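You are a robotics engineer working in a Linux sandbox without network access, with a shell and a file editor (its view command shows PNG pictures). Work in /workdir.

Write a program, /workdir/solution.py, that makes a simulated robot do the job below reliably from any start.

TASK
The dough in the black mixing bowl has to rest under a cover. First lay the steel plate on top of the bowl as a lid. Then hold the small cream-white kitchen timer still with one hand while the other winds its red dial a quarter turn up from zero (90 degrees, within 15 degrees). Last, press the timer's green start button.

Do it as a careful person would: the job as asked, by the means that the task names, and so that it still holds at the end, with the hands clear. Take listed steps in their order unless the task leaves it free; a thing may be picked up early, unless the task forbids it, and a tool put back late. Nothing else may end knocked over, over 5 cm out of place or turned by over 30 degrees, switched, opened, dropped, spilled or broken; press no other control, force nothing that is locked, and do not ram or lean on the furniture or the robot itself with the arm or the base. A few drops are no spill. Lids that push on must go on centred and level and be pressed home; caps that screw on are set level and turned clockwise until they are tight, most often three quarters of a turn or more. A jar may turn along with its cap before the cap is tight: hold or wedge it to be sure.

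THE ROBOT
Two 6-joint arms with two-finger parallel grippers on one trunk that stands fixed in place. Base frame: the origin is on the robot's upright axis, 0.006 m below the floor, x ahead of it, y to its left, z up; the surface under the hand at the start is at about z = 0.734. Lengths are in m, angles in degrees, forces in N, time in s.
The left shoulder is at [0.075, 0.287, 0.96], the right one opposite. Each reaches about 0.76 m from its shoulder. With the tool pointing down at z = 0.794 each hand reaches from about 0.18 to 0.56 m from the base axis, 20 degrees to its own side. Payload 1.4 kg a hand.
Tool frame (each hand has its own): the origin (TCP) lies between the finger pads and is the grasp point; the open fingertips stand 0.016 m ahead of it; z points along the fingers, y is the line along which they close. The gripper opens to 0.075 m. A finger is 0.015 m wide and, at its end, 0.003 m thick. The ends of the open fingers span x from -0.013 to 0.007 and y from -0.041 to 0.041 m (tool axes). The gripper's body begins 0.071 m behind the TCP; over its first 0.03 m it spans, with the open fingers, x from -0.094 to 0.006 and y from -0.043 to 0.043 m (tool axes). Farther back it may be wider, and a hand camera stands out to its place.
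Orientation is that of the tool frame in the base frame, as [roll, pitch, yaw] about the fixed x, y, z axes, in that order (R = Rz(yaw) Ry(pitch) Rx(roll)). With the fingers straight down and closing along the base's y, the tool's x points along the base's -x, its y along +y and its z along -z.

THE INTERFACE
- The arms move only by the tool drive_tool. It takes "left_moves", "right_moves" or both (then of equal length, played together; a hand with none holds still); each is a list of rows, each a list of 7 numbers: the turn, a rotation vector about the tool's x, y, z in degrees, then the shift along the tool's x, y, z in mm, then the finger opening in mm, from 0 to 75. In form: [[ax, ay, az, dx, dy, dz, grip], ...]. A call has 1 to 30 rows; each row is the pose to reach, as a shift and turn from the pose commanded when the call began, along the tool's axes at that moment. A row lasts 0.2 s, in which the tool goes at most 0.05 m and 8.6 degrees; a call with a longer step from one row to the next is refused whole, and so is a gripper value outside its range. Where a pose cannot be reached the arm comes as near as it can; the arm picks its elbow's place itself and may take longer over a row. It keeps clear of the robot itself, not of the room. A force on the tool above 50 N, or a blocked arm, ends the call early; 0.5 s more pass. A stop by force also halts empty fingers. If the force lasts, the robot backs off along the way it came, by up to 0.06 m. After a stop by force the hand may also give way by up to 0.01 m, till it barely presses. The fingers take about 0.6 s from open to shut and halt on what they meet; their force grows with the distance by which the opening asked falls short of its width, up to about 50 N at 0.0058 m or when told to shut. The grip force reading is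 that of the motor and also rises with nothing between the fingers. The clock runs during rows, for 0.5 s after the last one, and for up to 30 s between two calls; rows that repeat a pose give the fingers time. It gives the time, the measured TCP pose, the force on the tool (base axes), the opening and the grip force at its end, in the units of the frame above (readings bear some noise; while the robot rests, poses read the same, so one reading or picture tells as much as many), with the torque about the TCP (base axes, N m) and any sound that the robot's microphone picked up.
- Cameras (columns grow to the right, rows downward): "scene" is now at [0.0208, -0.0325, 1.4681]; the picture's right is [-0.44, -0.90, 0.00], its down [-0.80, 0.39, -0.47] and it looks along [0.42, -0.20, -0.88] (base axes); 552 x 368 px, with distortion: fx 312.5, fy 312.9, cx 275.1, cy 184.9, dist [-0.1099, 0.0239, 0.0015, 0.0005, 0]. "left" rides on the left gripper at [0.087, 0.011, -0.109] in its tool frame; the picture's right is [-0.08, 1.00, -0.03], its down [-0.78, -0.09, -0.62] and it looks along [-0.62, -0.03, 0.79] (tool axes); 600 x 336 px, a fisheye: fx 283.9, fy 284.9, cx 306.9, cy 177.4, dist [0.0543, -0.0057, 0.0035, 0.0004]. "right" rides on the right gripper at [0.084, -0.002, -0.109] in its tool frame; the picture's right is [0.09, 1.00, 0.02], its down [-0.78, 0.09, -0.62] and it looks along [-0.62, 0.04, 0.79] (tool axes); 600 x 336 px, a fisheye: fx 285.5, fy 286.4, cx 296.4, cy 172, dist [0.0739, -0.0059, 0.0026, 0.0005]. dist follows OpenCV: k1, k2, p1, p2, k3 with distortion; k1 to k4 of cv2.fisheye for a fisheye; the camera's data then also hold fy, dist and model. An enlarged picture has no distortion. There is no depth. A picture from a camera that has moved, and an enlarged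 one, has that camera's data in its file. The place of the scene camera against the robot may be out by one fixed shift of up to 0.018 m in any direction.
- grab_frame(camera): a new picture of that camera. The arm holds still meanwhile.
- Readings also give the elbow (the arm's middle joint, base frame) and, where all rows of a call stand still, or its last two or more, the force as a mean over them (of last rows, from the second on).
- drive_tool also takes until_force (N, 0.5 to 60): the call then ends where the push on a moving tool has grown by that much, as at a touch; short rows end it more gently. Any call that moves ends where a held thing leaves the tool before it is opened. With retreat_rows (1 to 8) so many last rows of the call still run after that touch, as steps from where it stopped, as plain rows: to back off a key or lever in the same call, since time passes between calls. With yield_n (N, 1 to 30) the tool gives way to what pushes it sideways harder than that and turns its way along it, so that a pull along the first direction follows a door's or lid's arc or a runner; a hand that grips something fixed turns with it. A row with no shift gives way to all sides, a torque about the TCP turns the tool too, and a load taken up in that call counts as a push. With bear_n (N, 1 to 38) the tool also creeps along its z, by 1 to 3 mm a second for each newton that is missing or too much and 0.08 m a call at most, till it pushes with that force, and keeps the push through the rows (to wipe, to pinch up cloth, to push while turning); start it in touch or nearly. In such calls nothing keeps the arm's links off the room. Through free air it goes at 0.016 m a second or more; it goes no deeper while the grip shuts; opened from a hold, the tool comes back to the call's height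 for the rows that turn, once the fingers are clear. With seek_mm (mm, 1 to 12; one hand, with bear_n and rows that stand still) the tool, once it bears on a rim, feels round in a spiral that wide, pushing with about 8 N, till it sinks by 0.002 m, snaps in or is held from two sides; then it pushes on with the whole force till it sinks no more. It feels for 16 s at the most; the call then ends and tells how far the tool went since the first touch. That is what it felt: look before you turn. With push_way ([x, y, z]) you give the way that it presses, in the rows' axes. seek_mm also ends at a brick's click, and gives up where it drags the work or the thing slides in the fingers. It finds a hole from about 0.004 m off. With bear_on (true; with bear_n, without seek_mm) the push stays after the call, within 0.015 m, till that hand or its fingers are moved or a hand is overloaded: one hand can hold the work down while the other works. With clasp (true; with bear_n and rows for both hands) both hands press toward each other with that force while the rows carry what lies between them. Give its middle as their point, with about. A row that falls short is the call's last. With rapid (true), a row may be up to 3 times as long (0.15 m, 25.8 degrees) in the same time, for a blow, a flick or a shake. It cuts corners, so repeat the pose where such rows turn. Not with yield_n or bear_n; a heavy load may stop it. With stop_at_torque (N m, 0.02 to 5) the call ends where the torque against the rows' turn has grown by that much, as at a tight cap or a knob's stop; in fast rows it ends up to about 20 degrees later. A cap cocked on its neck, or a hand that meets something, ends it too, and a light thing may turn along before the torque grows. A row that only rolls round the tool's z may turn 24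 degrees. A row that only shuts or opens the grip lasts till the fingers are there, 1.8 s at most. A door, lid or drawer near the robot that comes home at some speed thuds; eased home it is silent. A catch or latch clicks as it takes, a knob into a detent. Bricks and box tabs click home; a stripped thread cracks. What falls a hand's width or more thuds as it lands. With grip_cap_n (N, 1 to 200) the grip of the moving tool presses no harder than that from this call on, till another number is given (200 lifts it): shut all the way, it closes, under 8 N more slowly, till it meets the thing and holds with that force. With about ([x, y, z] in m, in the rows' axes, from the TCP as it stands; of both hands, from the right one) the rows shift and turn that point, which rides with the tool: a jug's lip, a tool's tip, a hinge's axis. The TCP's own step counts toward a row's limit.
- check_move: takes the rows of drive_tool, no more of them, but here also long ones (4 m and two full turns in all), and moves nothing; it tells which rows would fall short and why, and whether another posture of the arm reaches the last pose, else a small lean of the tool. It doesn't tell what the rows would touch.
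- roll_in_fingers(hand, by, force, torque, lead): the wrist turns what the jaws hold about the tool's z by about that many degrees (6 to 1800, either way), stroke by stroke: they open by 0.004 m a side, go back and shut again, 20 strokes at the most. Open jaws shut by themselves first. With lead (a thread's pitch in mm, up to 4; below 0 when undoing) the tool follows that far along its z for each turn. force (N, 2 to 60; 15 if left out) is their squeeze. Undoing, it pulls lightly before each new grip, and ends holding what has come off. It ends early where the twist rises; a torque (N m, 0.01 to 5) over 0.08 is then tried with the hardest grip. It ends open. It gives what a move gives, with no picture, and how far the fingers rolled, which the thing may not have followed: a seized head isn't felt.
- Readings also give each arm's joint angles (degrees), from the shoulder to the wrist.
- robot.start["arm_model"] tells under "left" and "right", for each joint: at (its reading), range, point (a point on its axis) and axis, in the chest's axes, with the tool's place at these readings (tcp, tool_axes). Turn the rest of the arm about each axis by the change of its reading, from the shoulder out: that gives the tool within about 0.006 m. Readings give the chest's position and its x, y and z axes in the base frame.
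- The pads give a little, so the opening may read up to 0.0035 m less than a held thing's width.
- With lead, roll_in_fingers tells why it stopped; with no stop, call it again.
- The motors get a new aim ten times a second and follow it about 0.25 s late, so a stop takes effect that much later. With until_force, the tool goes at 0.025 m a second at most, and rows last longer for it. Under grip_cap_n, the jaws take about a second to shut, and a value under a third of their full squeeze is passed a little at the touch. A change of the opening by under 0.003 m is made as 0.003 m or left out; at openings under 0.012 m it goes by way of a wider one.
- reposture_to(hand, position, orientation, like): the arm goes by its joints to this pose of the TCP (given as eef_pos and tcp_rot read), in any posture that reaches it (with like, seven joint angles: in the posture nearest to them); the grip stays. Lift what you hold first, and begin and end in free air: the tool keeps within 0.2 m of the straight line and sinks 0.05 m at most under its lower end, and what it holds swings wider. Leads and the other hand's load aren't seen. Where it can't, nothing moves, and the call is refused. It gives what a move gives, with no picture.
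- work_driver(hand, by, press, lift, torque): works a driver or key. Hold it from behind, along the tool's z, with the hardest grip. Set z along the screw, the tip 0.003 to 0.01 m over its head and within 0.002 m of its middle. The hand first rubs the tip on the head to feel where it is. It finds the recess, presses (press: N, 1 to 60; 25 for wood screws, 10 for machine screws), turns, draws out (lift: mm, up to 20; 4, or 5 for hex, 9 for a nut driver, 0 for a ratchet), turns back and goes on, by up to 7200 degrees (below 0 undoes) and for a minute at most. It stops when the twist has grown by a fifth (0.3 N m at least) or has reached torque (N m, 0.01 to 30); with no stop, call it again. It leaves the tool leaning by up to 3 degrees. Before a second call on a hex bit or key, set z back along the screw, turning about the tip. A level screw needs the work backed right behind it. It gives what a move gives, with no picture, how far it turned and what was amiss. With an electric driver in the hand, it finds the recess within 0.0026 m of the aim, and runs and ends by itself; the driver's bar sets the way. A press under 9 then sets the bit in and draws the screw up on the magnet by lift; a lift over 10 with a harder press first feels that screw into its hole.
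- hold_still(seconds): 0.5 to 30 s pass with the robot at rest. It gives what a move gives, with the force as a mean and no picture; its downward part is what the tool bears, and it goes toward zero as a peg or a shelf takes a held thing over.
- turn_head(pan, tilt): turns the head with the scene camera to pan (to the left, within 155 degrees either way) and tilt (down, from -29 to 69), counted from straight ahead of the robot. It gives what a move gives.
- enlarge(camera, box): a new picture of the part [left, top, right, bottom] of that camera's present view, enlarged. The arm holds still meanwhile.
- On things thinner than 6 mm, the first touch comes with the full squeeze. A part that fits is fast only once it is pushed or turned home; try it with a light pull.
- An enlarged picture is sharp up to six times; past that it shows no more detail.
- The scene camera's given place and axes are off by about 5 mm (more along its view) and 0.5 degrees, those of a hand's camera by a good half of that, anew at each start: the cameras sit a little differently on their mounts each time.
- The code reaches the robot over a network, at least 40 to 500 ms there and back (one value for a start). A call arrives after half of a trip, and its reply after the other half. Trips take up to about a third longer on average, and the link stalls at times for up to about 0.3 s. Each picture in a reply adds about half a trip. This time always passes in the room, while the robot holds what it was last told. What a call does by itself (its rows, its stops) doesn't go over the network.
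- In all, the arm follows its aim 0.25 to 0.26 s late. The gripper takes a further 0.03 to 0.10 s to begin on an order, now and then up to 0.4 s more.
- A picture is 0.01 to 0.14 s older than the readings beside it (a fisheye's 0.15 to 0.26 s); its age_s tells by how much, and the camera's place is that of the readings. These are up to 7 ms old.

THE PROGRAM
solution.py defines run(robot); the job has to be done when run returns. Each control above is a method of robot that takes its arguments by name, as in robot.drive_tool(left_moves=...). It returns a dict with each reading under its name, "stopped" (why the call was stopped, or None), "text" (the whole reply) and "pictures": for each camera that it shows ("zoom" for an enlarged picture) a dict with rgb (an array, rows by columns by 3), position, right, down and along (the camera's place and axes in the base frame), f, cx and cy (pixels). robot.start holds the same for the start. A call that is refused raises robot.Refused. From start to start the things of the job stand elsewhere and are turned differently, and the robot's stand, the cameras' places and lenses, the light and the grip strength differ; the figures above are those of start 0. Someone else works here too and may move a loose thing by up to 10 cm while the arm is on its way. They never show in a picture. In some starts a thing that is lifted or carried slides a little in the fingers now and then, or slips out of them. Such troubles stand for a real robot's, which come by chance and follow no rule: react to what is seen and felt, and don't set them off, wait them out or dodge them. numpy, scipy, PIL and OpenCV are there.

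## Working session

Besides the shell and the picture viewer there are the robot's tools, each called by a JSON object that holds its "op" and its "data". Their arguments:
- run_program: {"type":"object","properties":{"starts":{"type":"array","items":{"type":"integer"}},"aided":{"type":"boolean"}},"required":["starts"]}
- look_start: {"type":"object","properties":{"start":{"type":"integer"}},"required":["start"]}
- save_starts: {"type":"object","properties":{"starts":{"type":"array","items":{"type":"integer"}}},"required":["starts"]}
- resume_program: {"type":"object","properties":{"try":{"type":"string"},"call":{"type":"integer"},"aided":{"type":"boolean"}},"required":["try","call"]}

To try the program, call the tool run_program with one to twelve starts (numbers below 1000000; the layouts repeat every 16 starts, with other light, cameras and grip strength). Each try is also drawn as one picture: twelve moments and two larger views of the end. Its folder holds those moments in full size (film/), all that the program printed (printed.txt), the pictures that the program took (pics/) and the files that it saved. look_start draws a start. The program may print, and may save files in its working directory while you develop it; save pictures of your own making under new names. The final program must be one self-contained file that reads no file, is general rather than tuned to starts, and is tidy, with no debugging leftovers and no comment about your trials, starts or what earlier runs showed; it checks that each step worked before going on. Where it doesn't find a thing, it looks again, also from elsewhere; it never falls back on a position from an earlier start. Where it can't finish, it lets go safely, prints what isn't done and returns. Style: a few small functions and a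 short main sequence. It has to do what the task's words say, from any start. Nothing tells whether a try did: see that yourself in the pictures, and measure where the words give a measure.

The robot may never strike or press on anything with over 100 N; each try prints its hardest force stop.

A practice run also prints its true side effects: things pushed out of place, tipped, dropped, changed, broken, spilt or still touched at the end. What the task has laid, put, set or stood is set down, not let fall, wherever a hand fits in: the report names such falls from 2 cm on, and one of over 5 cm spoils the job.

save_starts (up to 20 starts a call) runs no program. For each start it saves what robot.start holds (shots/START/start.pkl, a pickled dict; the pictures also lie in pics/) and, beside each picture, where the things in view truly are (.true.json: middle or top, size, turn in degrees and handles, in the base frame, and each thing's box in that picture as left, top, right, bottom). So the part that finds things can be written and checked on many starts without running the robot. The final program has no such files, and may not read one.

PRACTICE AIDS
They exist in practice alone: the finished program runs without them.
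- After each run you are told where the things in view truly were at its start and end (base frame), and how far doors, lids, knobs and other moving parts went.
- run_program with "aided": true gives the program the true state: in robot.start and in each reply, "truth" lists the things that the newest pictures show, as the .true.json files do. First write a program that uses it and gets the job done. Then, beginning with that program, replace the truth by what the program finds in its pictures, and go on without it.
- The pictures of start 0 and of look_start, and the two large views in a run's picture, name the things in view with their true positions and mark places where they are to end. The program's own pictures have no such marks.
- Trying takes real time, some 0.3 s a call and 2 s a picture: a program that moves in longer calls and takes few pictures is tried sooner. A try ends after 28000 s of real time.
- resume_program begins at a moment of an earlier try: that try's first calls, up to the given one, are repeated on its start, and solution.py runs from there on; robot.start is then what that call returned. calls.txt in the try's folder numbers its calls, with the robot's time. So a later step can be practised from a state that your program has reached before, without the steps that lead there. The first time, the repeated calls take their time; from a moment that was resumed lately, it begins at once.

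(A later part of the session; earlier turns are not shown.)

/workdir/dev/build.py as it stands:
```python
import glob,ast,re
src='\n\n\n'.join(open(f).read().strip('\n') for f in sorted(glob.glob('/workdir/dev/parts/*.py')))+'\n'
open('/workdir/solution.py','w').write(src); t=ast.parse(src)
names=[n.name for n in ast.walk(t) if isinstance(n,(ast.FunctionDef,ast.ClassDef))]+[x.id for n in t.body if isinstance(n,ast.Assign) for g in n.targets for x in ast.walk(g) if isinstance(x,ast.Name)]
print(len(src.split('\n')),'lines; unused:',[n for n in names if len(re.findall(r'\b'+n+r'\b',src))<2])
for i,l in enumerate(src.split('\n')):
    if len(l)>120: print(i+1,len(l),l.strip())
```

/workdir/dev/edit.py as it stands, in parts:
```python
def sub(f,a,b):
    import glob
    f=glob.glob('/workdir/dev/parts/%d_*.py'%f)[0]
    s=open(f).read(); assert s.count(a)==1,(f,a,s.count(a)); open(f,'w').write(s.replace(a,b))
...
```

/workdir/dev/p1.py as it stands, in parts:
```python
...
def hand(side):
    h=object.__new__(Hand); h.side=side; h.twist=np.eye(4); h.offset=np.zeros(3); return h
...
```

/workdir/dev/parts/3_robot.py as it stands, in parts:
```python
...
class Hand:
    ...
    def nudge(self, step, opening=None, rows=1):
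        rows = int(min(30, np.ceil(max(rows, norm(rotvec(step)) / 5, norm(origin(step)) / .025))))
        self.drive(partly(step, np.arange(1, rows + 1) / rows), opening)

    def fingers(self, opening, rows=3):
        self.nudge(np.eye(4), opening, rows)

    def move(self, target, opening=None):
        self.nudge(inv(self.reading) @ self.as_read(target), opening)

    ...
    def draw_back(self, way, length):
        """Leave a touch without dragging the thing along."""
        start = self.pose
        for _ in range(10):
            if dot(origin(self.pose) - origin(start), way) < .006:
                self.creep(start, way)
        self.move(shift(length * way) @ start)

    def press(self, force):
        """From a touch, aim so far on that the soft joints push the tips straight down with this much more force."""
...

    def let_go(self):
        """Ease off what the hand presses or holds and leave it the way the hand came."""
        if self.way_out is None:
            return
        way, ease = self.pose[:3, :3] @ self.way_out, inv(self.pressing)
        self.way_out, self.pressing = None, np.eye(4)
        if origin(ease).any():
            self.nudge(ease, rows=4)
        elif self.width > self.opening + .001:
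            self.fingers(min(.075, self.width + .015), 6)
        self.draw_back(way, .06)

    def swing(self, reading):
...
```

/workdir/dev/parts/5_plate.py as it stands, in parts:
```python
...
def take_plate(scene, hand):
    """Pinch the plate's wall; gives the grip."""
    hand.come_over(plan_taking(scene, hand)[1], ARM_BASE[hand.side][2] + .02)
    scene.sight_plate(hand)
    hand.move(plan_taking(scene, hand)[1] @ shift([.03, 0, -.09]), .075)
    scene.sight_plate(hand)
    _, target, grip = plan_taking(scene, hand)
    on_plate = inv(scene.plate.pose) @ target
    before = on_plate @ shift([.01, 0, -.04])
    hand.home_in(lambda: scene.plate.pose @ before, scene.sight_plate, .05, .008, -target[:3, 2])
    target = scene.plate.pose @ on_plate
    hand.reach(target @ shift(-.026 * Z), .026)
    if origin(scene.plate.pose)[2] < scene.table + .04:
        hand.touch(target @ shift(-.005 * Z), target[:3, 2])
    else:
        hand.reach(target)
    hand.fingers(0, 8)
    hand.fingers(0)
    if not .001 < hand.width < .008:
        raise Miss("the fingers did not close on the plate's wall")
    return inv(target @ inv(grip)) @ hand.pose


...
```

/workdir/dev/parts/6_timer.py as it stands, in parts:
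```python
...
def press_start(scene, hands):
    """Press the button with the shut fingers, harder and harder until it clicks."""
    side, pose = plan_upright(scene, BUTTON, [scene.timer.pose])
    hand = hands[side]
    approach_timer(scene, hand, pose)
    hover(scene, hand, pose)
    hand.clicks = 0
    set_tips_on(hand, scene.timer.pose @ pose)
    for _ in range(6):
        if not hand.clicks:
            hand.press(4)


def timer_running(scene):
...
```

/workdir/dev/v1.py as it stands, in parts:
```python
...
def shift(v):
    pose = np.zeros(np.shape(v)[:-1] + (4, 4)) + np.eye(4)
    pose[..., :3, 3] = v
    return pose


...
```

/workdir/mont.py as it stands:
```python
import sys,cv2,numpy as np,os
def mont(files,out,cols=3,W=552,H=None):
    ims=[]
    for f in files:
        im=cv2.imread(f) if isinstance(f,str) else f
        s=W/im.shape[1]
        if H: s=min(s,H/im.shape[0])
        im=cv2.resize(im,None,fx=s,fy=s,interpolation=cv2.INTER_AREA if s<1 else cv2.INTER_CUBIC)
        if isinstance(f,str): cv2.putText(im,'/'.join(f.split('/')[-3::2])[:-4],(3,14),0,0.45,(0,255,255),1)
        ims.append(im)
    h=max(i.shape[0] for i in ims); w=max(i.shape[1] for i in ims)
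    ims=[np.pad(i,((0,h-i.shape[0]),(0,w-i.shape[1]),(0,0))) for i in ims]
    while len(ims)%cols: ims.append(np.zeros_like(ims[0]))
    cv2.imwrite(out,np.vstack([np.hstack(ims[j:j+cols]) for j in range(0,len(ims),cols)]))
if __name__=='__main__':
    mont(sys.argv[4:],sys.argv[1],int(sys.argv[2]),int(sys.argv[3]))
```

View /tmp/m.png

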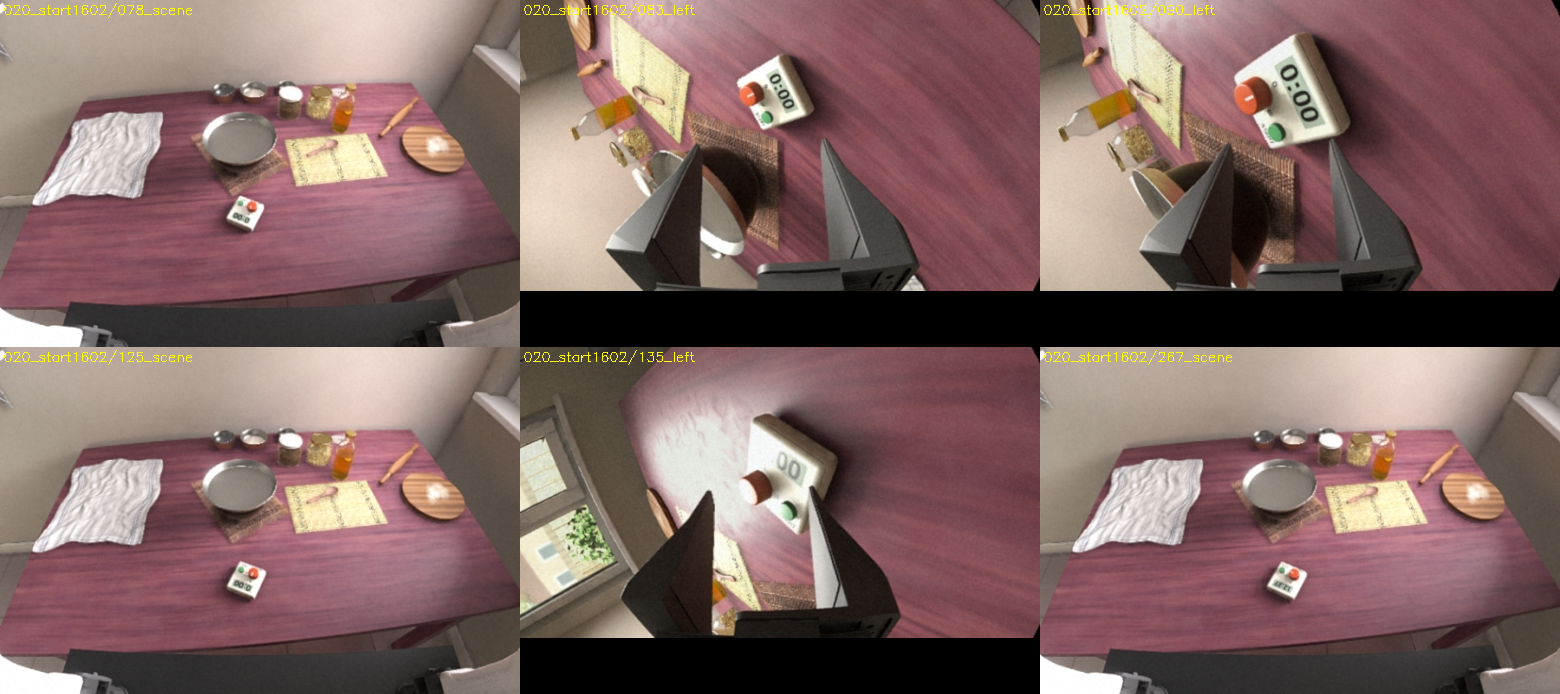

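View /workdir/runs/020_start1602/film.png

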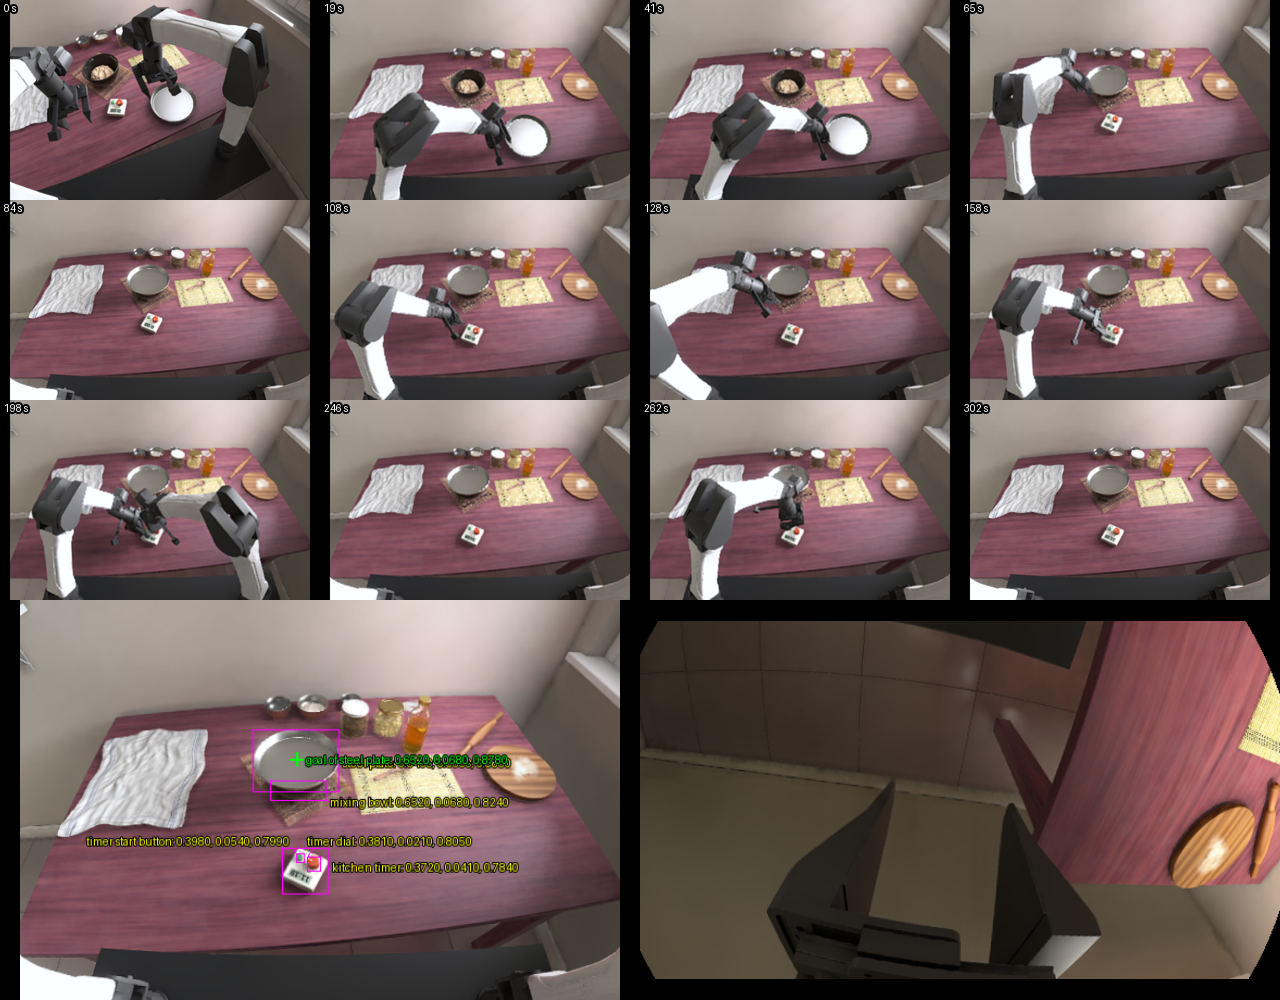

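```bash
cd /workdir && python3 - <<'E'
from mont import mont
import glob
f=sorted(glob.glob('runs/020_start1600/pics/*.png'))
f=[x for x in f if 'scene' not in x][-13:]
mont(f[:1]+f[2:],'/tmp/m.png',4,400)
E
tail -85 runs/020_start1600/calls.txt | awk '{printf "%s:%s(%.1f) ", $1,substr($4,1,4),$2-p; p=$2}'; echo; for d in runs/016_* runs/019_*; do echo "$(basename $d)"; awk '/timer_running False/{f=1} f' $d/trace.txt | sed 's/  */ /g' | grep -E 'click|touched' | cut -c1-100; done
```

```text
193:grab(220.6) 194:enla(0.9) 195:hold(2.8) 196:enla(0.2) 197:hold(2.3) 198:enla(0.2) 199:repo(2.3) 200:driv(1.9) 201:grab(0.2) 202:driv(3.3) 203:grab(0.2) 204:driv(2.2) 205:driv(1.0) 206:grab(0.1) 207:driv(3.4) 208:driv(0.9) 209:driv(0.9) 210:driv(0.9) 211:driv(0.9) 212:driv(1.0) 213:driv(0.9) 214:driv(0.9) 215:driv(0.9) 216:driv(1.0) 217:driv(0.9) 218:driv(0.9) 219:driv(0.9) 220:driv(0.9) 221:driv(0.9) 222:driv(1.0) 223:driv(0.9) 224:driv(0.9) 225:driv(0.9) 226:driv(0.9) 227:driv(1.0) 228:driv(1.0) 229:driv(0.9) 230:driv(1.3) 231:driv(2.0) 232:repo(2.3) 233:grab(0.2) 234:enla(0.7) 235:hold(2.8) 236:enla(0.2) 237:hold(2.3) 238:enla(0.2) 239:repo(2.3) 240:driv(1.9) 241:grab(0.2) 242:driv(3.3) 243:driv(0.9) 244:grab(0.2) 245:driv(2.2) 246:driv(0.9) 247:driv(0.9) 248:grab(0.2) 249:driv(3.6) 250:driv(0.9) 251:driv(1.0) 252:driv(0.9) 253:driv(0.9) 254:driv(0.9) 255:driv(0.9) 256:driv(0.9) 257:driv(0.9) 258:driv(0.9) 259:driv(0.9) 260:driv(0.9) 261:driv(0.9) 262:driv(1.0) 263:driv(0.8) 264:driv(1.0) 265:driv(0.9) 266:driv(0.9) 267:driv(0.9) 268:driv(0.9) 269:driv(1.3) 270:driv(1.9) 271:repo(2.2) 272:grab(0.2) 273:enla(0.7) 274:hold(2.8) 275:enla(0.2) 276:hold(2.3) 277:enla(0.2) 
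016_start20
255 touched [ 2.7 -0.9 2.2]
257 press l [500.3 155.9 745.8] F [-1.3 -0.2 11.6] w 0.0 {'heard': 'click'} 
016_start22
206 touch l [501. 148.8 830. ] F [-2.9 1.3 3.9] w 0.0 {'heard': 'click'} 
207 touched [1.6 0.2 3.4]
016_start23
522 touch l [496.1 214.9 756. ] F [-3.3 0.2 3.5] w 0.0 {'heard': 'click'} 
524 touched [ 0.5 -0.1 3.8]
016_start24
239 touch l [437. 249.7 815.2] F [-1.1 0.5 2.9] w 0.0 {'heard': 'click'} 
241 touched [ 1.3 -0.2 3. ]
016_start27
293 touch l [428.9 164.1 762.7] F [-3.9 0.5 4.9] w 0.0 {'heard': 'click'} 
295 touched [ 1.8 -0.6 -3.8]
016_start28
316 touched [1.6 0.6 2. ]
317 press r [442.7 -17. 794.6] F [-1.9 -1. 8.1] w 0.0 {'heard': 'click'} 
016_start29
260 touch l [367.4 228.7 766.2] F [-1.1 0.4 5.1] w 0.0 {'heard': 'click'} 
262 touched [ 0.3 -0.1 -0.9]
016_start31
219 touch l [398.5 17.4 744. ] F [1.7 0.8 2.1] w 0.0 {'heard': 'click'} 
221 touched [-0.6 -1.2 1.1]
016_start62
349 touched [ 3.3 -5.3 2.8]
353 press l [542.2 60.3 844.4] F [-2.6 -0.5 16.9] w 0.0 {'heard': 'click'} 
019_start32
221 touched [ 3.4 -2.2 2.9]
223 press l [580.5 8.5 763.2] F [ 2. -1.3 10.5] w 0.0 {'heard': 'click'} 
019_start33
267 touch l [564.3 124.9 763.3] F [1.2 0.5 2.4] w 0.0 {'heard': 'click'} 
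267 touched [ 4.3 -2.3 2.3]
019_start34
172 touched [-0.8 0.7 2.8]
173 press l [465.9 62.3 816.1] F [-3.3 2.9 6.8] w 0.0 {'heard': 'click'} 
019_start37
178 touch l [330. 43.6 785.9] F [ 1.5 -1.8 2.8] w 0.0 {'heard': 'click'} 
180 touched [ 2. -1.8 1.4]
019_start51
297 touch l [459.7 178. 854.8] F [ 0.5 -0.4 3.5] w 0.0 {'heard': 'click'} 
299 touched [1.5 0.6 5.8]
019_start57
281 touch l [303.1 521.6 826.8] F [-1.6 0. 3.4] w 0.0 {'heard': 'click'} 
283 touched [-0.2 -0.2 1. ]
019_start58
302 touch l [309.8 593.9 825.4] F [-0.1 -0.9 4.6] w 0.0 {'heard': 'click'} 
303 touched [0.3 1. 0.7]
019_start78
256 touch l [535.9 130.4 847.6] F [ 2.1 -1.9 4.5] w 0.0 {'heard': 'click'} 
258 touched [ 1.5 -0.6 1.1]
```

View /tmp/m.png

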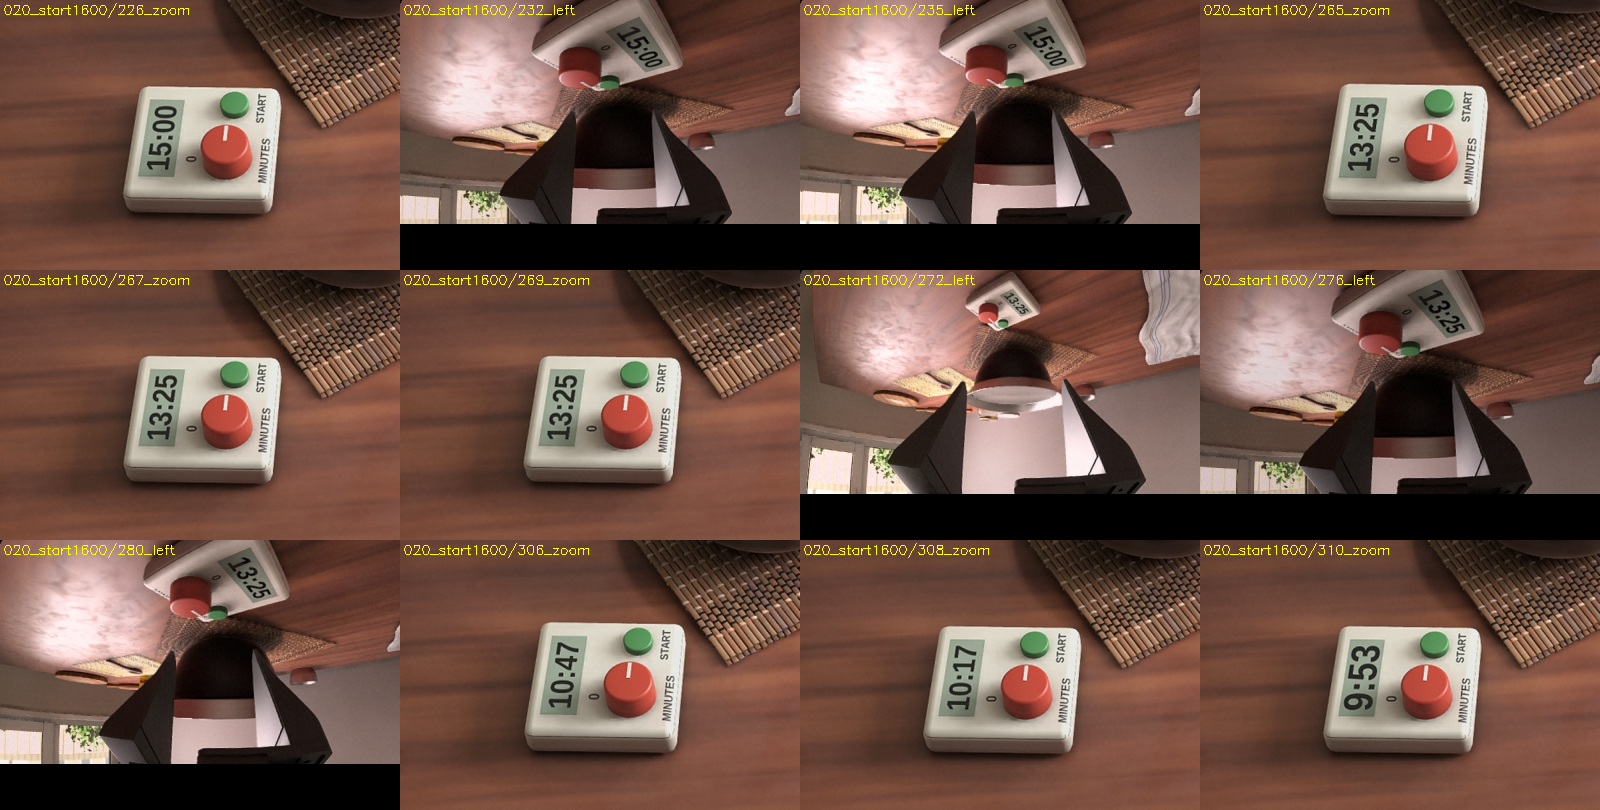

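```bash
cd /workdir/dev && cat edit.py && python3 - <<'E'
from edit import *
sub(3,'''    def let_go(self):
''','''    def let_go(self, briskly=False):
''')
sub(3,'''        self.draw_back(way, .06)
''','''        if briskly:
            self.move(shift(.06 * way) @ self.pose)
        else:
            self.draw_back(way, .06)
''')
sub(6,'''            hand.press(4)
''','''            hand.press(4)
    hand.let_go(briskly=True)  # Tips that linger may work the button again, which stops the timer.
''')
sub(5,'''    hand.fingers(0, 8)
''','''    hand.nudge(shift(-.006 * Z))  # So that the lower finger slides freely as it closes.
    hand.nudge(shift(.006 * Z), 0, 8)
''')
E
cd .. && cat > solution.py <<'E'
import numpy as np
def show(r):
    print({k[6:]:r[k] for k in r if k.startswith('right_') and k[6:] in('eef_pos','tcp_rot','wrist_force','gripper_width','grasp_force')}, r.get('stopped'))
def run(robot):
    show(robot.start)
    show(robot.drive_tool(right_moves=[[0,0,0,0,0,-6,26]]))
    show(robot.drive_tool(right_moves=[[0,0,0,0,0,.75*i,26-3.25*i] for i in range(1,5)]))
    show(robot.drive_tool(right_moves=[[0,0,0,0,0,.75*i,13-3.25*i] for i in range(1,5)]))
    show(robot.drive_tool(right_moves=[[0]*7]*3))
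E
```

```text
def sub(f,a,b):
    import glob
    f=glob.glob('/workdir/dev/parts/%d_*.py'%f)[0]
    s=open(f).read(); assert s.count(a)==1,(f,a,s.count(a)); open(f,'w').write(s.replace(a,b))
def swap(f,name,new):
    """replace a whole def (top level or method)"""
    import glob,ast
    f=glob.glob('/workdir/dev/parts/%d_*.py'%f)[0]; s=open(f).read(); L=s.split('\n')
    n=[x for x in ast.walk(ast.parse(s)) if isinstance(x,ast.FunctionDef) and x.name==name]; assert len(n)==1,(name,len(n))
    L[n[0].lineno-1:n[0].end_lineno]=new.strip('\n').split('\n'); open(f,'w').write('\n'.join(L))
```

{"op": "resume_program", "data": {"try": "020_start1601", "call": 35}}

```text
start 1601: the program ran to its end; ended at 53 s after 4 calls; force stops 0; side effects: thali is still touched; picture: runs/024_start1601/film.png
truly, at the start (base frame, m): steel plate middle [0.358, -0.128, 0.741], turned -82.0 degrees; mixing bowl middle [0.69, -0.018, 0.779], turned -90.0 degrees; kitchen timer middle [0.522, 0.144, 0.74], turned -6.0 degrees; timer dial middle [0.505, 0.128, 0.758], turned to 0.0 degrees (shut 0.0, open 180.0); timer start button middle [0.545, 0.122, 0.752], slid to -0.0 (shut 0.0, open 0.002); bamboo mat strip middle [0.53, -0.342, 0.733], turned to -0.1 degrees (shut -10.0, open 270.0); bamboo mat strip middle [0.53, -0.342, 0.731], turned to -0.0 degrees (shut -100.0, open 100.0); bamboo mat strip middle [0.561, -0.365, 0.733], turned to 0.2 degrees (shut -100.0, open 100.0); bamboo mat strip middle [0.593, -0.388, 0.733], turned to -0.1 degrees (shut -100.0, open 100.0); bamboo mat strip middle [0.689, 0.067, 0.731], turned to 0.0 degrees (shut -100.0, open 100.0); bamboo mat strip middle [0.692, 0.068, 0.733], turned to -0.2 degrees (shut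 -10.0, open 270.0); bamboo mat strip middle [0.625, -0.412, 0.733], turned to -0.1 degrees (shut -100.0, open 100.0); onion dough middle [0.689, -0.01, 0.763]; bamboo mat strip middle [0.71, 0.03, 0.731], turned to -0.0 degrees (shut -100.0, open 100.0); bamboo mat strip middle [0.713, 0.032, 0.733], turned to 0.2 degrees (shut -100.0, open 100.0)
truly, at the end (base frame, m): steel plate middle [0.458, -0.161, 0.745], turned -85.0 degrees; mixing bowl middle [0.69, -0.018, 0.779], turned -90.0 degrees; kitchen timer middle [0.522, 0.144, 0.74], turned -6.0 degrees; timer dial middle [0.505, 0.128, 0.758], turned to 0.0 degrees (shut 0.0, open 180.0); timer start button middle [0.545, 0.122, 0.752], slid to -0.0 (shut 0.0, open 0.002); bamboo mat strip middle [0.53, -0.342, 0.733], turned to -0.1 degrees (shut -10.0, open 270.0); bamboo mat strip middle [0.53, -0.342, 0.731], turned to -0.0 degrees (shut -100.0, open 100.0); bamboo mat strip middle [0.561, -0.365, 0.733], turned to 0.2 degrees (shut -100.0, open 100.0); small wooden spoon middle [0.629, -0.265, 0.739], turned 33.0 degrees; bamboo mat strip middle [0.593, -0.388, 0.733], turned to -0.1 degrees (shut -100.0, open 100.0); bamboo mat strip middle [0.625, -0.412, 0.733], turned to -0.1 degrees (shut -100.0, open 100.0); bamboo mat strip middle [0.656, -0.435, 0.733], turned to 0.1 degrees (shut -100.0, open 100.0); onion dough middle [0.689, -0.01, 0.763]; bamboo mat middle [0.732, -0.008, 0.731], turned -90.0 degrees; bamboo mat strip middle [0.753, -0.047, 0.731], turned to 0.0 degrees (shut -100.0, open 100.0); bamboo mat strip middle [0.732, -0.003, 0.733], turned to 0.0 degrees (shut -100.0, open 100.0)
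truly, parts that move: timer dial turns from 0 (shut) to 180 (open) degrees: 0 at the start, 0 to 0 on the way, 0 at the end; timer start button slides from 0 (shut) to 2 (open) mm: -0 at the start, -0 to -0 on the way, -0 at the end; bamboo mat strip turns from -10 (shut) to 270 (open) degrees: -0.1 at the start, -0.1 to -0.1 on the way, -0.1 at the end; bamboo mat strip turns from -100 (shut) to 100 (open) degrees: -0 at the start, -0 to -0 on the way, -0 at the end; bamboo mat strip turns from -100 (shut) to 100 (open) degrees: 0.2 at the start, 0.2 to 0.2 on the way, 0.2 at the end; bamboo mat strip turns from -100 (shut) to 100 (open) degrees: -0.1 at the start, -0.1 to -0.1 on the way, -0.1 at the end; bamboo mat strip turns from -100 (shut) to 100 (open) degrees: 0 at the start, 0 to 0 on the way, 0 at the end; bamboo mat strip turns from -10 (shut) to 270 (open) degrees: -0.2 at the start, -0.2 to -0.2 on the way, -0.2 at the end
{'eef_pos': [0.3719, -0.2228, 0.7494], 'tcp_rot': [148.9, 2.0, 134.5], 'wrist_force': [-8.7, -4.4, 15.8], 'gripper_width': 0.0263, 'grasp_force': 0.1} None
{'eef_pos': [0.3721, -0.2229, 0.75], 'tcp_rot': [148.9, 2.0, 134.5], 'wrist_force': [-0.9, -3.1, 6.3], 'gripper_width': 0.0259, 'grasp_force': 0.1} None
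{'eef_pos': [0.3744, -0.2225, 0.7466], 'tcp_rot': [148.7, 2.9, 134.5], 'wrist_force': [0.4, -4.0, 6.4], 'gripper_width': 0.0129, 'grasp_force': 0.0} None
{'eef_pos': [0.3762, -0.2205, 0.7447], 'tcp_rot': [148.4, 2.6, 134.5], 'wrist_force': [-1.8, -0.8, 3.6], 'gripper_width': 0.003, 'grasp_force': 52.0} None
{'eef_pos': [0.3761, -0.2205, 0.7447], 'tcp_rot': [148.4, 2.6, 134.5], 'wrist_force': [-2.1, -1.4, 5.5], 'gripper_width': 0.003, 'grasp_force': 51.9} None
```

```bash
cd /workdir && python3 dev/build.py && diff dev/final_020.py solution.py
```

```text
1008 lines; unused: ['run']
490c490
<     def let_go(self):
---
>     def let_go(self, briskly=False):
500c500,503
<         self.draw_back(way, .06)
---
>         if briskly:
>             self.move(shift(.06 * way) @ self.pose)
>         else:
>             self.draw_back(way, .06)
775c778,779
<     hand.fingers(0, 8)
---
>     hand.nudge(shift(-.006 * Z))  # So that the lower finger slides freely as it closes.
>     hand.nudge(shift(.006 * Z), 0, 8)
954a959
>     hand.let_go(briskly=True)  # Tips that linger may work the button again, which stops the timer.
```

{"op": "run_program", "data": {"starts": [1608,1609,1610,1611,1612,1613,1614,1615]}}

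```text
start 1608: the program ran to its end; ended at 207 s after 199 calls; force stops 0; side effects: none; picture: runs/025_start1608/film.png
truly, at the start (base frame, m): steel plate middle [0.409, -0.154, 0.786], turned 143.0 degrees; mixing bowl middle [0.697, 0.027, 0.826], turned -90.0 degrees; kitchen timer middle [0.4, 0.21, 0.786], turned 94.0 degrees; timer dial middle [0.417, 0.196, 0.808], turned to 0.0 degrees (shut 0.0, open 180.0); timer start button middle [0.416, 0.234, 0.801], slid to -0.0 (shut 0.0, open 0.002); bamboo mat strip middle [0.584, -0.345, 0.778], turned to -0.1 degrees (shut -10.0, open 270.0); bamboo mat strip middle [0.584, -0.345, 0.775], turned to 0.0 degrees (shut -100.0, open 100.0); bamboo mat strip middle [0.626, -0.334, 0.778], turned to 0.1 degrees (shut -100.0, open 100.0); bamboo mat strip middle [0.67, -0.322, 0.778], turned to 0.0 degrees (shut -100.0, open 100.0)
truly, at the end (base frame, m): steel plate middle [0.695, 0.027, 0.886], turned -175.0 degrees; mixing bowl middle [0.697, 0.027, 0.826], turned -90.0 degrees; kitchen timer middle [0.4, 0.209, 0.786], turned 93.0 degrees; timer dial middle [0.417, 0.195, 0.808], turned to 85.6 degrees (shut 0.0, open 180.0); timer start button middle [0.416, 0.232, 0.801], slid to -0.0 (shut 0.0, open 0.002)
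truly, parts that move: timer dial turns from 0 (shut) to 180 (open) degrees: 0 at the start, 0 to 85.6 on the way, 85.6 at the end; timer start button slides from 0 (shut) to 2 (open) mm: -0 at the start, -0 to 2.2 on the way, -0 at the end; bamboo mat strip turns from -10 (shut) to 270 (open) degrees: -0.1 at the start, -0.1 to -0.1 on the way, -0.1 at the end; bamboo mat strip turns from -100 (shut) to 100 (open) degrees: 0 at the start, 0 to 0 on the way, 0 at the end; bamboo mat strip turns from -100 (shut) to 100 (open) degrees: 0.1 at the start, 0.1 to 0.1 on the way, 0.1 at the end; bamboo mat strip turns from -100 (shut) to 100 (open) degrees: 0 at the start, 0 to 0 on the way, 0 at the end; bamboo mat strip turns from -100 (shut) to 100 (open) degrees: 0 at the start, 0 to 0 on the way, 0 at the end; bamboo mat strip turns from -10 (shut) to 270 (open) degrees: -0.1 at the start, -0.2 to -0.1 on the way, -0.2 at the end
the plate has been moved
Done.

start 1609: the program ran to its end; ended at 389 s after 396 calls; force stops 0; side effects: none; picture: runs/025_start1609/film.png
truly, at the start (base frame, m): steel plate middle [0.494, 0.4, 0.797], turned -85.0 degrees; mixing bowl middle [0.559, 0.72, 0.837], turned -44.0 degrees; kitchen timer middle [0.296, 0.536, 0.796], turned -43.0 degrees; timer dial middle [0.272, 0.533, 0.816], turned to 0.0 degrees (shut 0.0, open 180.0); timer start button middle [0.301, 0.505, 0.81], slid to -0.0 (shut 0.0, open 0.002)
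truly, at the end (base frame, m): steel plate middle [0.556, 0.715, 0.897], turned -54.0 degrees; mixing bowl middle [0.56, 0.72, 0.837], turned -43.0 degrees; kitchen timer middle [0.293, 0.535, 0.796], turned -44.0 degrees; timer dial middle [0.269, 0.533, 0.816], turned to 90.0 degrees (shut 0.0, open 180.0); timer start button middle [0.298, 0.504, 0.81], slid to -0.0 (shut 0.0, open 0.002)
truly, parts that move: timer dial turns from 0 (shut) to 180 (open) degrees: 0 at the start, 0 to 90.3 on the way, 90 at the end; timer start button slides from 0 (shut) to 2 (open) mm: -0 at the start, -0 to 1.3 on the way, -0 at the end; bamboo mat strip turns from -10 (shut) to 270 (open) degrees: -0.1 at the start, -0.1 to -0.1 on the way, -0.1 at the end; bamboo mat strip turns from -100 (shut) to 100 (open) degrees: -0 at the start, -0 to -0 on the way, -0 at the end; bamboo mat strip turns from -100 (shut) to 100 (open) degrees: 0 at the start, -0.1 to 0 on the way, -0 at the end; bamboo mat strip turns from -10 (shut) to 270 (open) degrees: -0.2 at the start, -0.2 to -0.2 on the way, -0.2 at the end; bamboo mat strip turns from -100 (shut) to 100 (open) degrees: -0 at the start, -0 to -0 on the way, -0 at the end; bamboo mat strip turns from -100 (shut) to 100 (open) degrees: 0.2 at the start, 0.2 to 0.3 on the way, 0.2 at the end
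the plate is not where it was
the plate has been moved
the left arm stopped: stopped in row 4 (left hand): the held thing left the tool; the commanded pose is now the measured one
Done.

start 1610: the program ran to its end; ended at 315 s after 304 calls; force stops 0; side effects: none; picture: runs/025_start1610/film.png
truly, at the start (base frame, m): steel plate middle [0.515, 0.282, 0.797], turned -37.0 degrees; mixing bowl middle [0.677, 0.593, 0.837], turned -50.0 degrees; kitchen timer middle [0.304, 0.548, 0.797], turned 110.0 degrees; timer dial middle [0.325, 0.54, 0.818], turned to 0.0 degrees (shut 0.0, open 180.0); timer start button middle [0.313, 0.577, 0.812], slid to -0.0 (shut 0.0, open 0.002); onion dough middle [0.67, 0.598, 0.82]
truly, at the end (base frame, m): steel plate middle [0.681, 0.593, 0.896], turned 8.0 degrees; mixing bowl middle [0.677, 0.593, 0.837], turned -50.0 degrees; kitchen timer middle [0.303, 0.551, 0.797], turned 111.0 degrees; timer dial middle [0.324, 0.543, 0.818], turned to 90.0 degrees (shut 0.0, open 180.0); timer start button middle [0.311, 0.579, 0.812], slid to -0.0 (shut 0.0, open 0.002)
truly, parts that move: timer dial turns from 0 (shut) to 180 (open) degrees: 0 at the start, 0 to 90.2 on the way, 90 at the end; timer start button slides from 0 (shut) to 2 (open) mm: -0 at the start, -0 to 2.2 on the way, -0 at the end; bamboo mat strip turns from -100 (shut) to 100 (open) degrees: -0 at the start, -0 to -0 on the way, -0 at the end; bamboo mat strip turns from -10 (shut) to 270 (open) degrees: -0.2 at the start, -0.3 to -0.2 on the way, -0.2 at the end; bamboo mat strip turns from -100 (shut) to 100 (open) degrees: -0 at the start, -0 to -0 on the way, -0 at the end; bamboo mat strip turns from -100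 (shut) to 100 (open) degrees: 0.2 at the start, 0.2 to 0.3 on the way, 0.3 at the end; bamboo mat strip turns from -10 (shut) to 270 (open) degrees: -0.1 at the start, -0.1 to -0.1 on the way, -0.1 at the end; bamboo mat strip turns from -100 (shut) to 100 (open) degrees: -0 at the start, -0 to -0 on the way, -0 at the end
Done.

start 1611: the program ran to its end; ended at 269 s after 233 calls; force stops 0; side effects: none; picture: runs/025_start1611/film.png
truly, at the start (base frame, m): steel plate middle [0.422, -0.125, 0.738], turned -72.0 degrees; mixing bowl middle [0.705, 0.008, 0.775], turned -90.0 degrees; kitchen timer middle [0.392, 0.17, 0.737], turned 36.0 degrees; timer dial middle [0.391, 0.148, 0.754], turned to 0.0 degrees (shut 0.0, open 180.0); timer start button middle [0.42, 0.169, 0.749], slid to -0.0 (shut 0.0, open 0.002); round rolling board middle [0.638, -0.612, 0.738], turned -109.0 degrees; bamboo mat strip middle [0.627, -0.298, 0.731], turned to -0.1 degrees (shut -10.0, open 270.0); bamboo mat strip middle [0.627, -0.298, 0.729], turned to -0.1 degrees (shut -100.0, open 100.0); bamboo mat strip middle [0.665, -0.306, 0.731], turned to 0.3 degrees (shut -100.0, open 100.0); bamboo mat strip middle [0.704, 0.091, 0.729], turned to 0.0 degrees (shut -100.0, open 100.0); bamboo mat strip middle [0.706, 0.092, 0.731], turned to -0.2 degrees (shut -10.0, open 270.0); onion dough middle [0.703, 0.016, 0.759]; bamboo mat strip middle [0.705, -0.314, 0.731], turned to -0.1 degrees (shut -100.0, open 100.0)
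truly, at the end (base frame, m): steel plate middle [0.696, 0.009, 0.83], turned -35.0 degrees; mixing bowl middle [0.704, 0.008, 0.775], turned -90.0 degrees; kitchen timer middle [0.394, 0.168, 0.737], turned 35.0 degrees; timer dial middle [0.392, 0.147, 0.754], turned to 90.0 degrees (shut 0.0, open 180.0); timer start button middle [0.422, 0.167, 0.749], slid to -0.0 (shut 0.0, open 0.002)
truly, parts that move: timer dial turns from 0 (shut) to 180 (open) degrees: 0 at the start, 0 to 90.3 on the way, 90 at the end; timer start button slides from 0 (shut) to 2 (open) mm: -0 at the start, -0 to 1.3 on the way, -0 at the end; bamboo mat strip turns from -10 (shut) to 270 (open) degrees: -0.1 at the start, -0.1 to -0.1 on the way, -0.1 at the end; bamboo mat strip turns from -100 (shut) to 100 (open) degrees: -0.1 at the start, -0.1 to -0.1 on the way, -0.1 at the end; bamboo mat strip turns from -100 (shut) to 100 (open) degrees: 0.3 at the start, 0.3 to 0.3 on the way, 0.3 at the end; bamboo mat strip turns from -100 (shut) to 100 (open) degrees: 0 at the start, 0 to 0 on the way, -0 at the end; bamboo mat strip turns from -10 (shut) to 270 (open) degrees: -0.2 at the start, -0.4 to -0.2 on the way, -0.2 at the end; bamboo mat strip turns from -100 (shut) to 100 (open) degrees: -0.1 at the start, -0.1 to -0.1 on the way, -0.1 at the end
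Done.

start 1612: the program ran to its end; ended at 237 s after 224 calls; force stops 0; side effects: none; picture: runs/025_start1612/film.png
truly, at the start (base frame, m): steel plate middle [0.435, -0.256, 0.76], turned -158.0 degrees; mixing bowl middle [0.703, -0.048, 0.798], turned -96.0 degrees; kitchen timer middle [0.432, -0.058, 0.76], turned 131.0 degrees; timer dial middle [0.453, -0.058, 0.78], turned to 0.0 degrees (shut 0.0, open 180.0); timer start button middle [0.43, -0.029, 0.774], slid to -0.0 (shut 0.0, open 0.002); bamboo mat strip middle [0.553, -0.348, 0.752], turned to -0.1 degrees (shut -10.0, open 270.0); bamboo mat strip middle [0.553, -0.348, 0.75], turned to 0.0 degrees (shut -100.0, open 100.0); onion dough middle [0.702, -0.04, 0.781]; bamboo mat strip middle [0.711, 0.036, 0.749], turned to -0.0 degrees (shut -100.0, open 100.0); bamboo mat strip middle [0.714, 0.038, 0.752], turned to -0.2 degrees (shut -10.0, open 270.0)
truly, at the end (base frame, m): steel plate middle [0.705, -0.048, 0.854], turned -175.0 degrees; mixing bowl middle [0.703, -0.048, 0.798], turned -96.0 degrees; kitchen timer middle [0.432, -0.056, 0.76], turned 129.0 degrees; timer dial middle [0.453, -0.057, 0.78], turned to 90.0 degrees (shut 0.0, open 180.0); timer start button middle [0.431, -0.028, 0.774], slid to -0.0 (shut 0.0, open 0.002)
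truly, parts that move: timer dial turns from 0 (shut) to 180 (open) degrees: 0 at the start, 0 to 101.4 on the way, 90 at the end; timer start button slides from 0 (shut) to 2 (open) mm: -0 at the start, -0 to 1.8 on the way, -0 at the end; bamboo mat strip turns from -10 (shut) to 270 (open) degrees: -0.1 at the start, -0.1 to -0.1 on the way, -0.1 at the end; bamboo mat strip turns from -100 (shut) to 100 (open) degrees: 0 at the start, 0 to 0 on the way, 0 at the end; bamboo mat strip turns from -100 (shut) to 100 (open) degrees: -0 at the start, -0 to -0 on the way, -0 at the end; bamboo mat strip turns from -10 (shut) to 270 (open) degrees: -0.2 at the start, -0.2 to -0.2 on the way, -0.2 at the end; bamboo mat strip turns from -100 (shut) to 100 (open) degrees: 0.1 at the start, 0.1 to 0.1 on the way, 0.1 at the end; bamboo mat strip turns from -100 (shut) to 100 (open) degrees: 0 at the start, 0 to 0 on the way, 0 at the end
Done.

start 1613: the program ran to its end; ended at 359 s after 338 calls; force stops 0; side effects: timer was pushed out of place; picture: runs/025_start1613/film.png
truly, at the start (base frame, m): steel plate middle [0.4, -0.172, 0.734], turned 136.0 degrees; mixing bowl middle [0.667, 0.028, 0.771], turned -85.0 degrees; kitchen timer middle [0.355, 0.177, 0.734], turned 113.0 degrees; timer dial middle [0.377, 0.17, 0.753], turned to 0.0 degrees (shut 0.0, open 180.0); timer start button middle [0.363, 0.206, 0.748], slid to -0.0 (shut 0.0, open 0.002); onion dough middle [0.664, 0.036, 0.755]
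truly, at the end (base frame, m): steel plate middle [0.666, 0.027, 0.825], turned 177.0 degrees; mixing bowl middle [0.666, 0.029, 0.771], turned -85.0 degrees; kitchen timer middle [0.382, 0.19, 0.734], turned 36.0 degrees; timer dial middle [0.38, 0.167, 0.753], turned to 90.0 degrees (shut 0.0, open 180.0); timer start button middle [0.412, 0.19, 0.748], slid to -0.0 (shut 0.0, open 0.002)
truly, parts that move: timer dial turns from 0 (shut) to 180 (open) degrees: 0 at the start, 0 to 90 on the way, 90 at the end; timer start button slides from 0 (shut) to 2 (open) mm: -0 at the start, -0 to 2 on the way, -0 at the end; bamboo mat strip turns from -100 (shut) to 100 (open) degrees: 0 at the start, 0 to 0 on the way, -0 at the end; bamboo mat strip turns from -10 (shut) to 270 (open) degrees: -0.2 at the start, -0.3 to -0.2 on the way, -0.2 at the end; bamboo mat strip turns from -100 (shut) to 100 (open) degrees: -0 at the start, -0.1 to -0 on the way, -0 at the end; bamboo mat strip turns from -100 (shut) to 100 (open) degrees: 0.2 at the start, 0.2 to 0.4 on the way, 0.2 at the end; bamboo mat strip turns from -100 (shut) to 100 (open) degrees: 0 at the start, 0 to 0.1 on the way, 0 at the end; bamboo mat strip turns from -10 (shut) to 270 (open) degrees: -0.1 at the start, -0.1 to -0.1 on the way, -0.1 at the end
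Done.

start 1614: the program ran to its end; ended at 300 s after 271 calls; force stops 0; side effects: none; picture: runs/025_start1614/film.png
truly, at the start (base frame, m): steel plate middle [0.428, -0.187, 0.818], turned 106.0 degrees; mixing bowl middle [0.789, 0.064, 0.859], turned -94.0 degrees; kitchen timer middle [0.488, 0.122, 0.817], turned 48.0 degrees; timer dial middle [0.49, 0.098, 0.836], turned to 0.0 degrees (shut 0.0, open 180.0); timer start button middle [0.52, 0.129, 0.831], slid to -0.0 (shut 0.0, open 0.002); bamboo mat strip middle [0.584, -0.29, 0.81], turned to -0.1 degrees (shut -10.0, open 270.0); bamboo mat strip middle [0.584, -0.29, 0.807], turned to -0.0 degrees (shut -100.0, open 100.0); bamboo mat strip middle [0.626, -0.285, 0.81], turned to 0.2 degrees (shut -100.0, open 100.0); bamboo mat strip middle [0.671, -0.279, 0.81], turned to -0.0 degrees (shut -100.0, open 100.0); bamboo mat strip middle [0.715, -0.273, 0.81], turned to -0.0 degrees (shut -100.0, open 100.0); small wooden spoon middle [0.739, -0.248, 0.818], turned -69.0 degrees; bamboo mat strip middle [0.757, -0.267, 0.81], turned to 0.0 degrees (shut -100.0, open 100.0)
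truly, at the end (base frame, m): steel plate middle [0.793, 0.062, 0.919], turned 155.0 degrees; mixing bowl middle [0.789, 0.065, 0.859], turned -93.0 degrees; kitchen timer middle [0.488, 0.122, 0.817], turned 47.0 degrees; timer dial middle [0.49, 0.097, 0.836], turned to 90.0 degrees (shut 0.0, open 180.0); timer start button middle [0.52, 0.128, 0.831], slid to -0.0 (shut 0.0, open 0.002)
truly, parts that move: timer dial turns from 0 (shut) to 180 (open) degrees: 0 at the start, 0 to 90.3 on the way, 90 at the end; timer start button slides from 0 (shut) to 2 (open) mm: -0 at the start, -0 to 1.8 on the way, -0 at the end; bamboo mat strip turns from -10 (shut) to 270 (open) degrees: -0.1 at the start, -0.1 to -0.1 on the way, -0.1 at the end; bamboo mat strip turns from -100 (shut) to 100 (open) degrees: -0 at the start, -0 to -0 on the way, -0 at the end; bamboo mat strip turns from -100 (shut) to 100 (open) degrees: 0.2 at the start, 0.2 to 0.2 on the way, 0.2 at the end; bamboo mat strip turns from -100 (shut) to 100 (open) degrees: -0 at the start, -0 to -0 on the way, -0 at the end; bamboo mat strip turns from -100 (shut) to 100 (open) degrees: -0 at the start, -0 to -0 on the way, -0 at the end; bamboo mat strip turns from -100 (shut) to 100 (open) degrees: 0 at the start, 0 to 0 on the way, 0 at the end
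Done.

start 1615: the program ran to its end; ended at 226 s after 205 calls; force stops 0; side effects: none; picture: runs/025_start1615/film.png
truly, at the start (base frame, m): steel plate middle [0.397, -0.173, 0.714], turned 175.0 degrees; mixing bowl middle [0.691, -0.071, 0.75], turned -95.0 degrees; kitchen timer middle [0.426, 0.021, 0.713], turned -128.0 degrees; timer dial middle [0.422, 0.041, 0.731], turned to 0.0 degrees (shut 0.0, open 180.0); timer start button middle [0.4, 0.014, 0.726], slid to -0.0 (shut 0.0, open 0.002); small wooden spoon middle [0.606, -0.267, 0.711], turned -32.0 degrees; bamboo mat strip middle [0.559, -0.426, 0.707], turned to -0.1 degrees (shut -10.0, open 270.0); bamboo mat strip middle [0.559, -0.426, 0.704], turned to -0.0 degrees (shut -100.0, open 100.0); bamboo mat strip middle [0.598, -0.422, 0.707], turned to 0.2 degrees (shut -100.0, open 100.0)
truly, at the end (base frame, m): steel plate middle [0.686, -0.071, 0.803], turned 138.0 degrees; mixing bowl middle [0.691, -0.07, 0.75], turned -95.0 degrees; kitchen timer middle [0.437, 0.105, 0.713], turned -124.0 degrees; timer dial middle [0.432, 0.125, 0.731], turned to 90.0 degrees (shut 0.0, open 180.0); timer start button middle [0.412, 0.096, 0.726], slid to -0.0 (shut 0.0, open 0.002)
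truly, parts that move: timer dial turns from 0 (shut) to 180 (open) degrees: 0 at the start, 0 to 90.6 on the way, 90 at the end; timer start button slides from 0 (shut) to 2 (open) mm: -0 at the start, -0 to 1.9 on the way, -0 at the end; bamboo mat strip turns from -10 (shut) to 270 (open) degrees: -0.1 at the start, -0.1 to -0.1 on the way, -0.1 at the end; bamboo mat strip turns from -100 (shut) to 100 (open) degrees: -0 at the start, -0 to -0 on the way, -0 at the end; bamboo mat strip turns from -100 (shut) to 100 (open) degrees: 0.2 at the start, 0.2 to 0.2 on the way, 0.2 at the end; bamboo mat strip turns from -100 (shut) to 100 (open) degrees: -0 at the start, -0 to -0 on the way, -0 at the end; bamboo mat strip turns from -100 (shut) to 100 (open) degrees: -0 at the start, -0 to -0 on the way, -0 at the end; bamboo mat strip turns from -100 (shut) to 100 (open) degrees: 0 at the start, 0 to 0 on the way, 0 at the end
the timer has been moved
Done.
```

```bash
cd /workdir && ls runs/025_start1613/pics/*.png | xargs -n1 basename | tr '\n' ' '; echo; grep -v drive_tool runs/025_start1613/calls.txt | awk '{printf "%s:%s ", $1,substr($4,1,4)}'; python3 - <<'E'
from mont import mont
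import glob
f=sorted(glob.glob('runs/025_start1613/pics/*.png'))
f=[x for x in f if 'scene' not in x and int(x.split('/')[-1][:3])>75][:16]
mont(f,'/tmp/m.png',4,450)
E
```

```text
000_left.png 000_right.png 000_scene.png 005_scene.png 007_scene.png 008_zoom.png 009_zoom.png 010_zoom.png 012_left.png 015_left.png 019_left.png 039_zoom.png 048_zoom.png 049_zoom.png 068_zoom.png 081_scene.png 082_zoom.png 083_zoom.png 084_scene.png 085_zoom.png 088_right.png 092_right.png 094_right.png 113_left.png 117_left.png 119_left.png 157_left.png 160_left.png 189_left.png 191_left.png 193_left.png 210_scene.png 211_zoom.png 214_left.png 217_left.png 220_left.png 235_right.png 237_right.png 242_right.png 279_right.png 281_right.png 311_right.png 315_right.png 339_scene.png 340_zoom.png 341_scene.png 342_zoom.png 344_zoom.png 346_zoom.png 349_left.png 352_left.png 354_left.png 369_scene.png 370_zoom.png 372_zoom.png 374_zoom.png 
1:repo 3:repo 4:grab 5:turn 6:grab 7:enla 8:enla 9:enla 10:repo 11:grab 13:grab 17:grab 34:enla 41:enla 42:enla 59:enla 69:repo 70:grab 71:enla 72:enla 73:grab 74:enla 75:repo 77:grab 80:grab 82:grab 96:repo 98:grab 101:grab 103:grab 136:grab 139:grab 165:grab 167:grab 169:grab 175:repo 183:repo 184:grab 185:enla 186:repo 188:grab 191:grab 193:grab 205:repo 207:grab 209:grab 213:grab 248:grab 250:grab 278:grab 282:grab 290:repo 303:repo 304:grab 305:enla 306:grab 307:enla 308:hold 309:enla 310:hold 311:enla 312:repo 314:grab 317:grab 319:grab 332:repo 333:grab 334:enla 335:hold 336:enla 337:hold 338:enla 
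```

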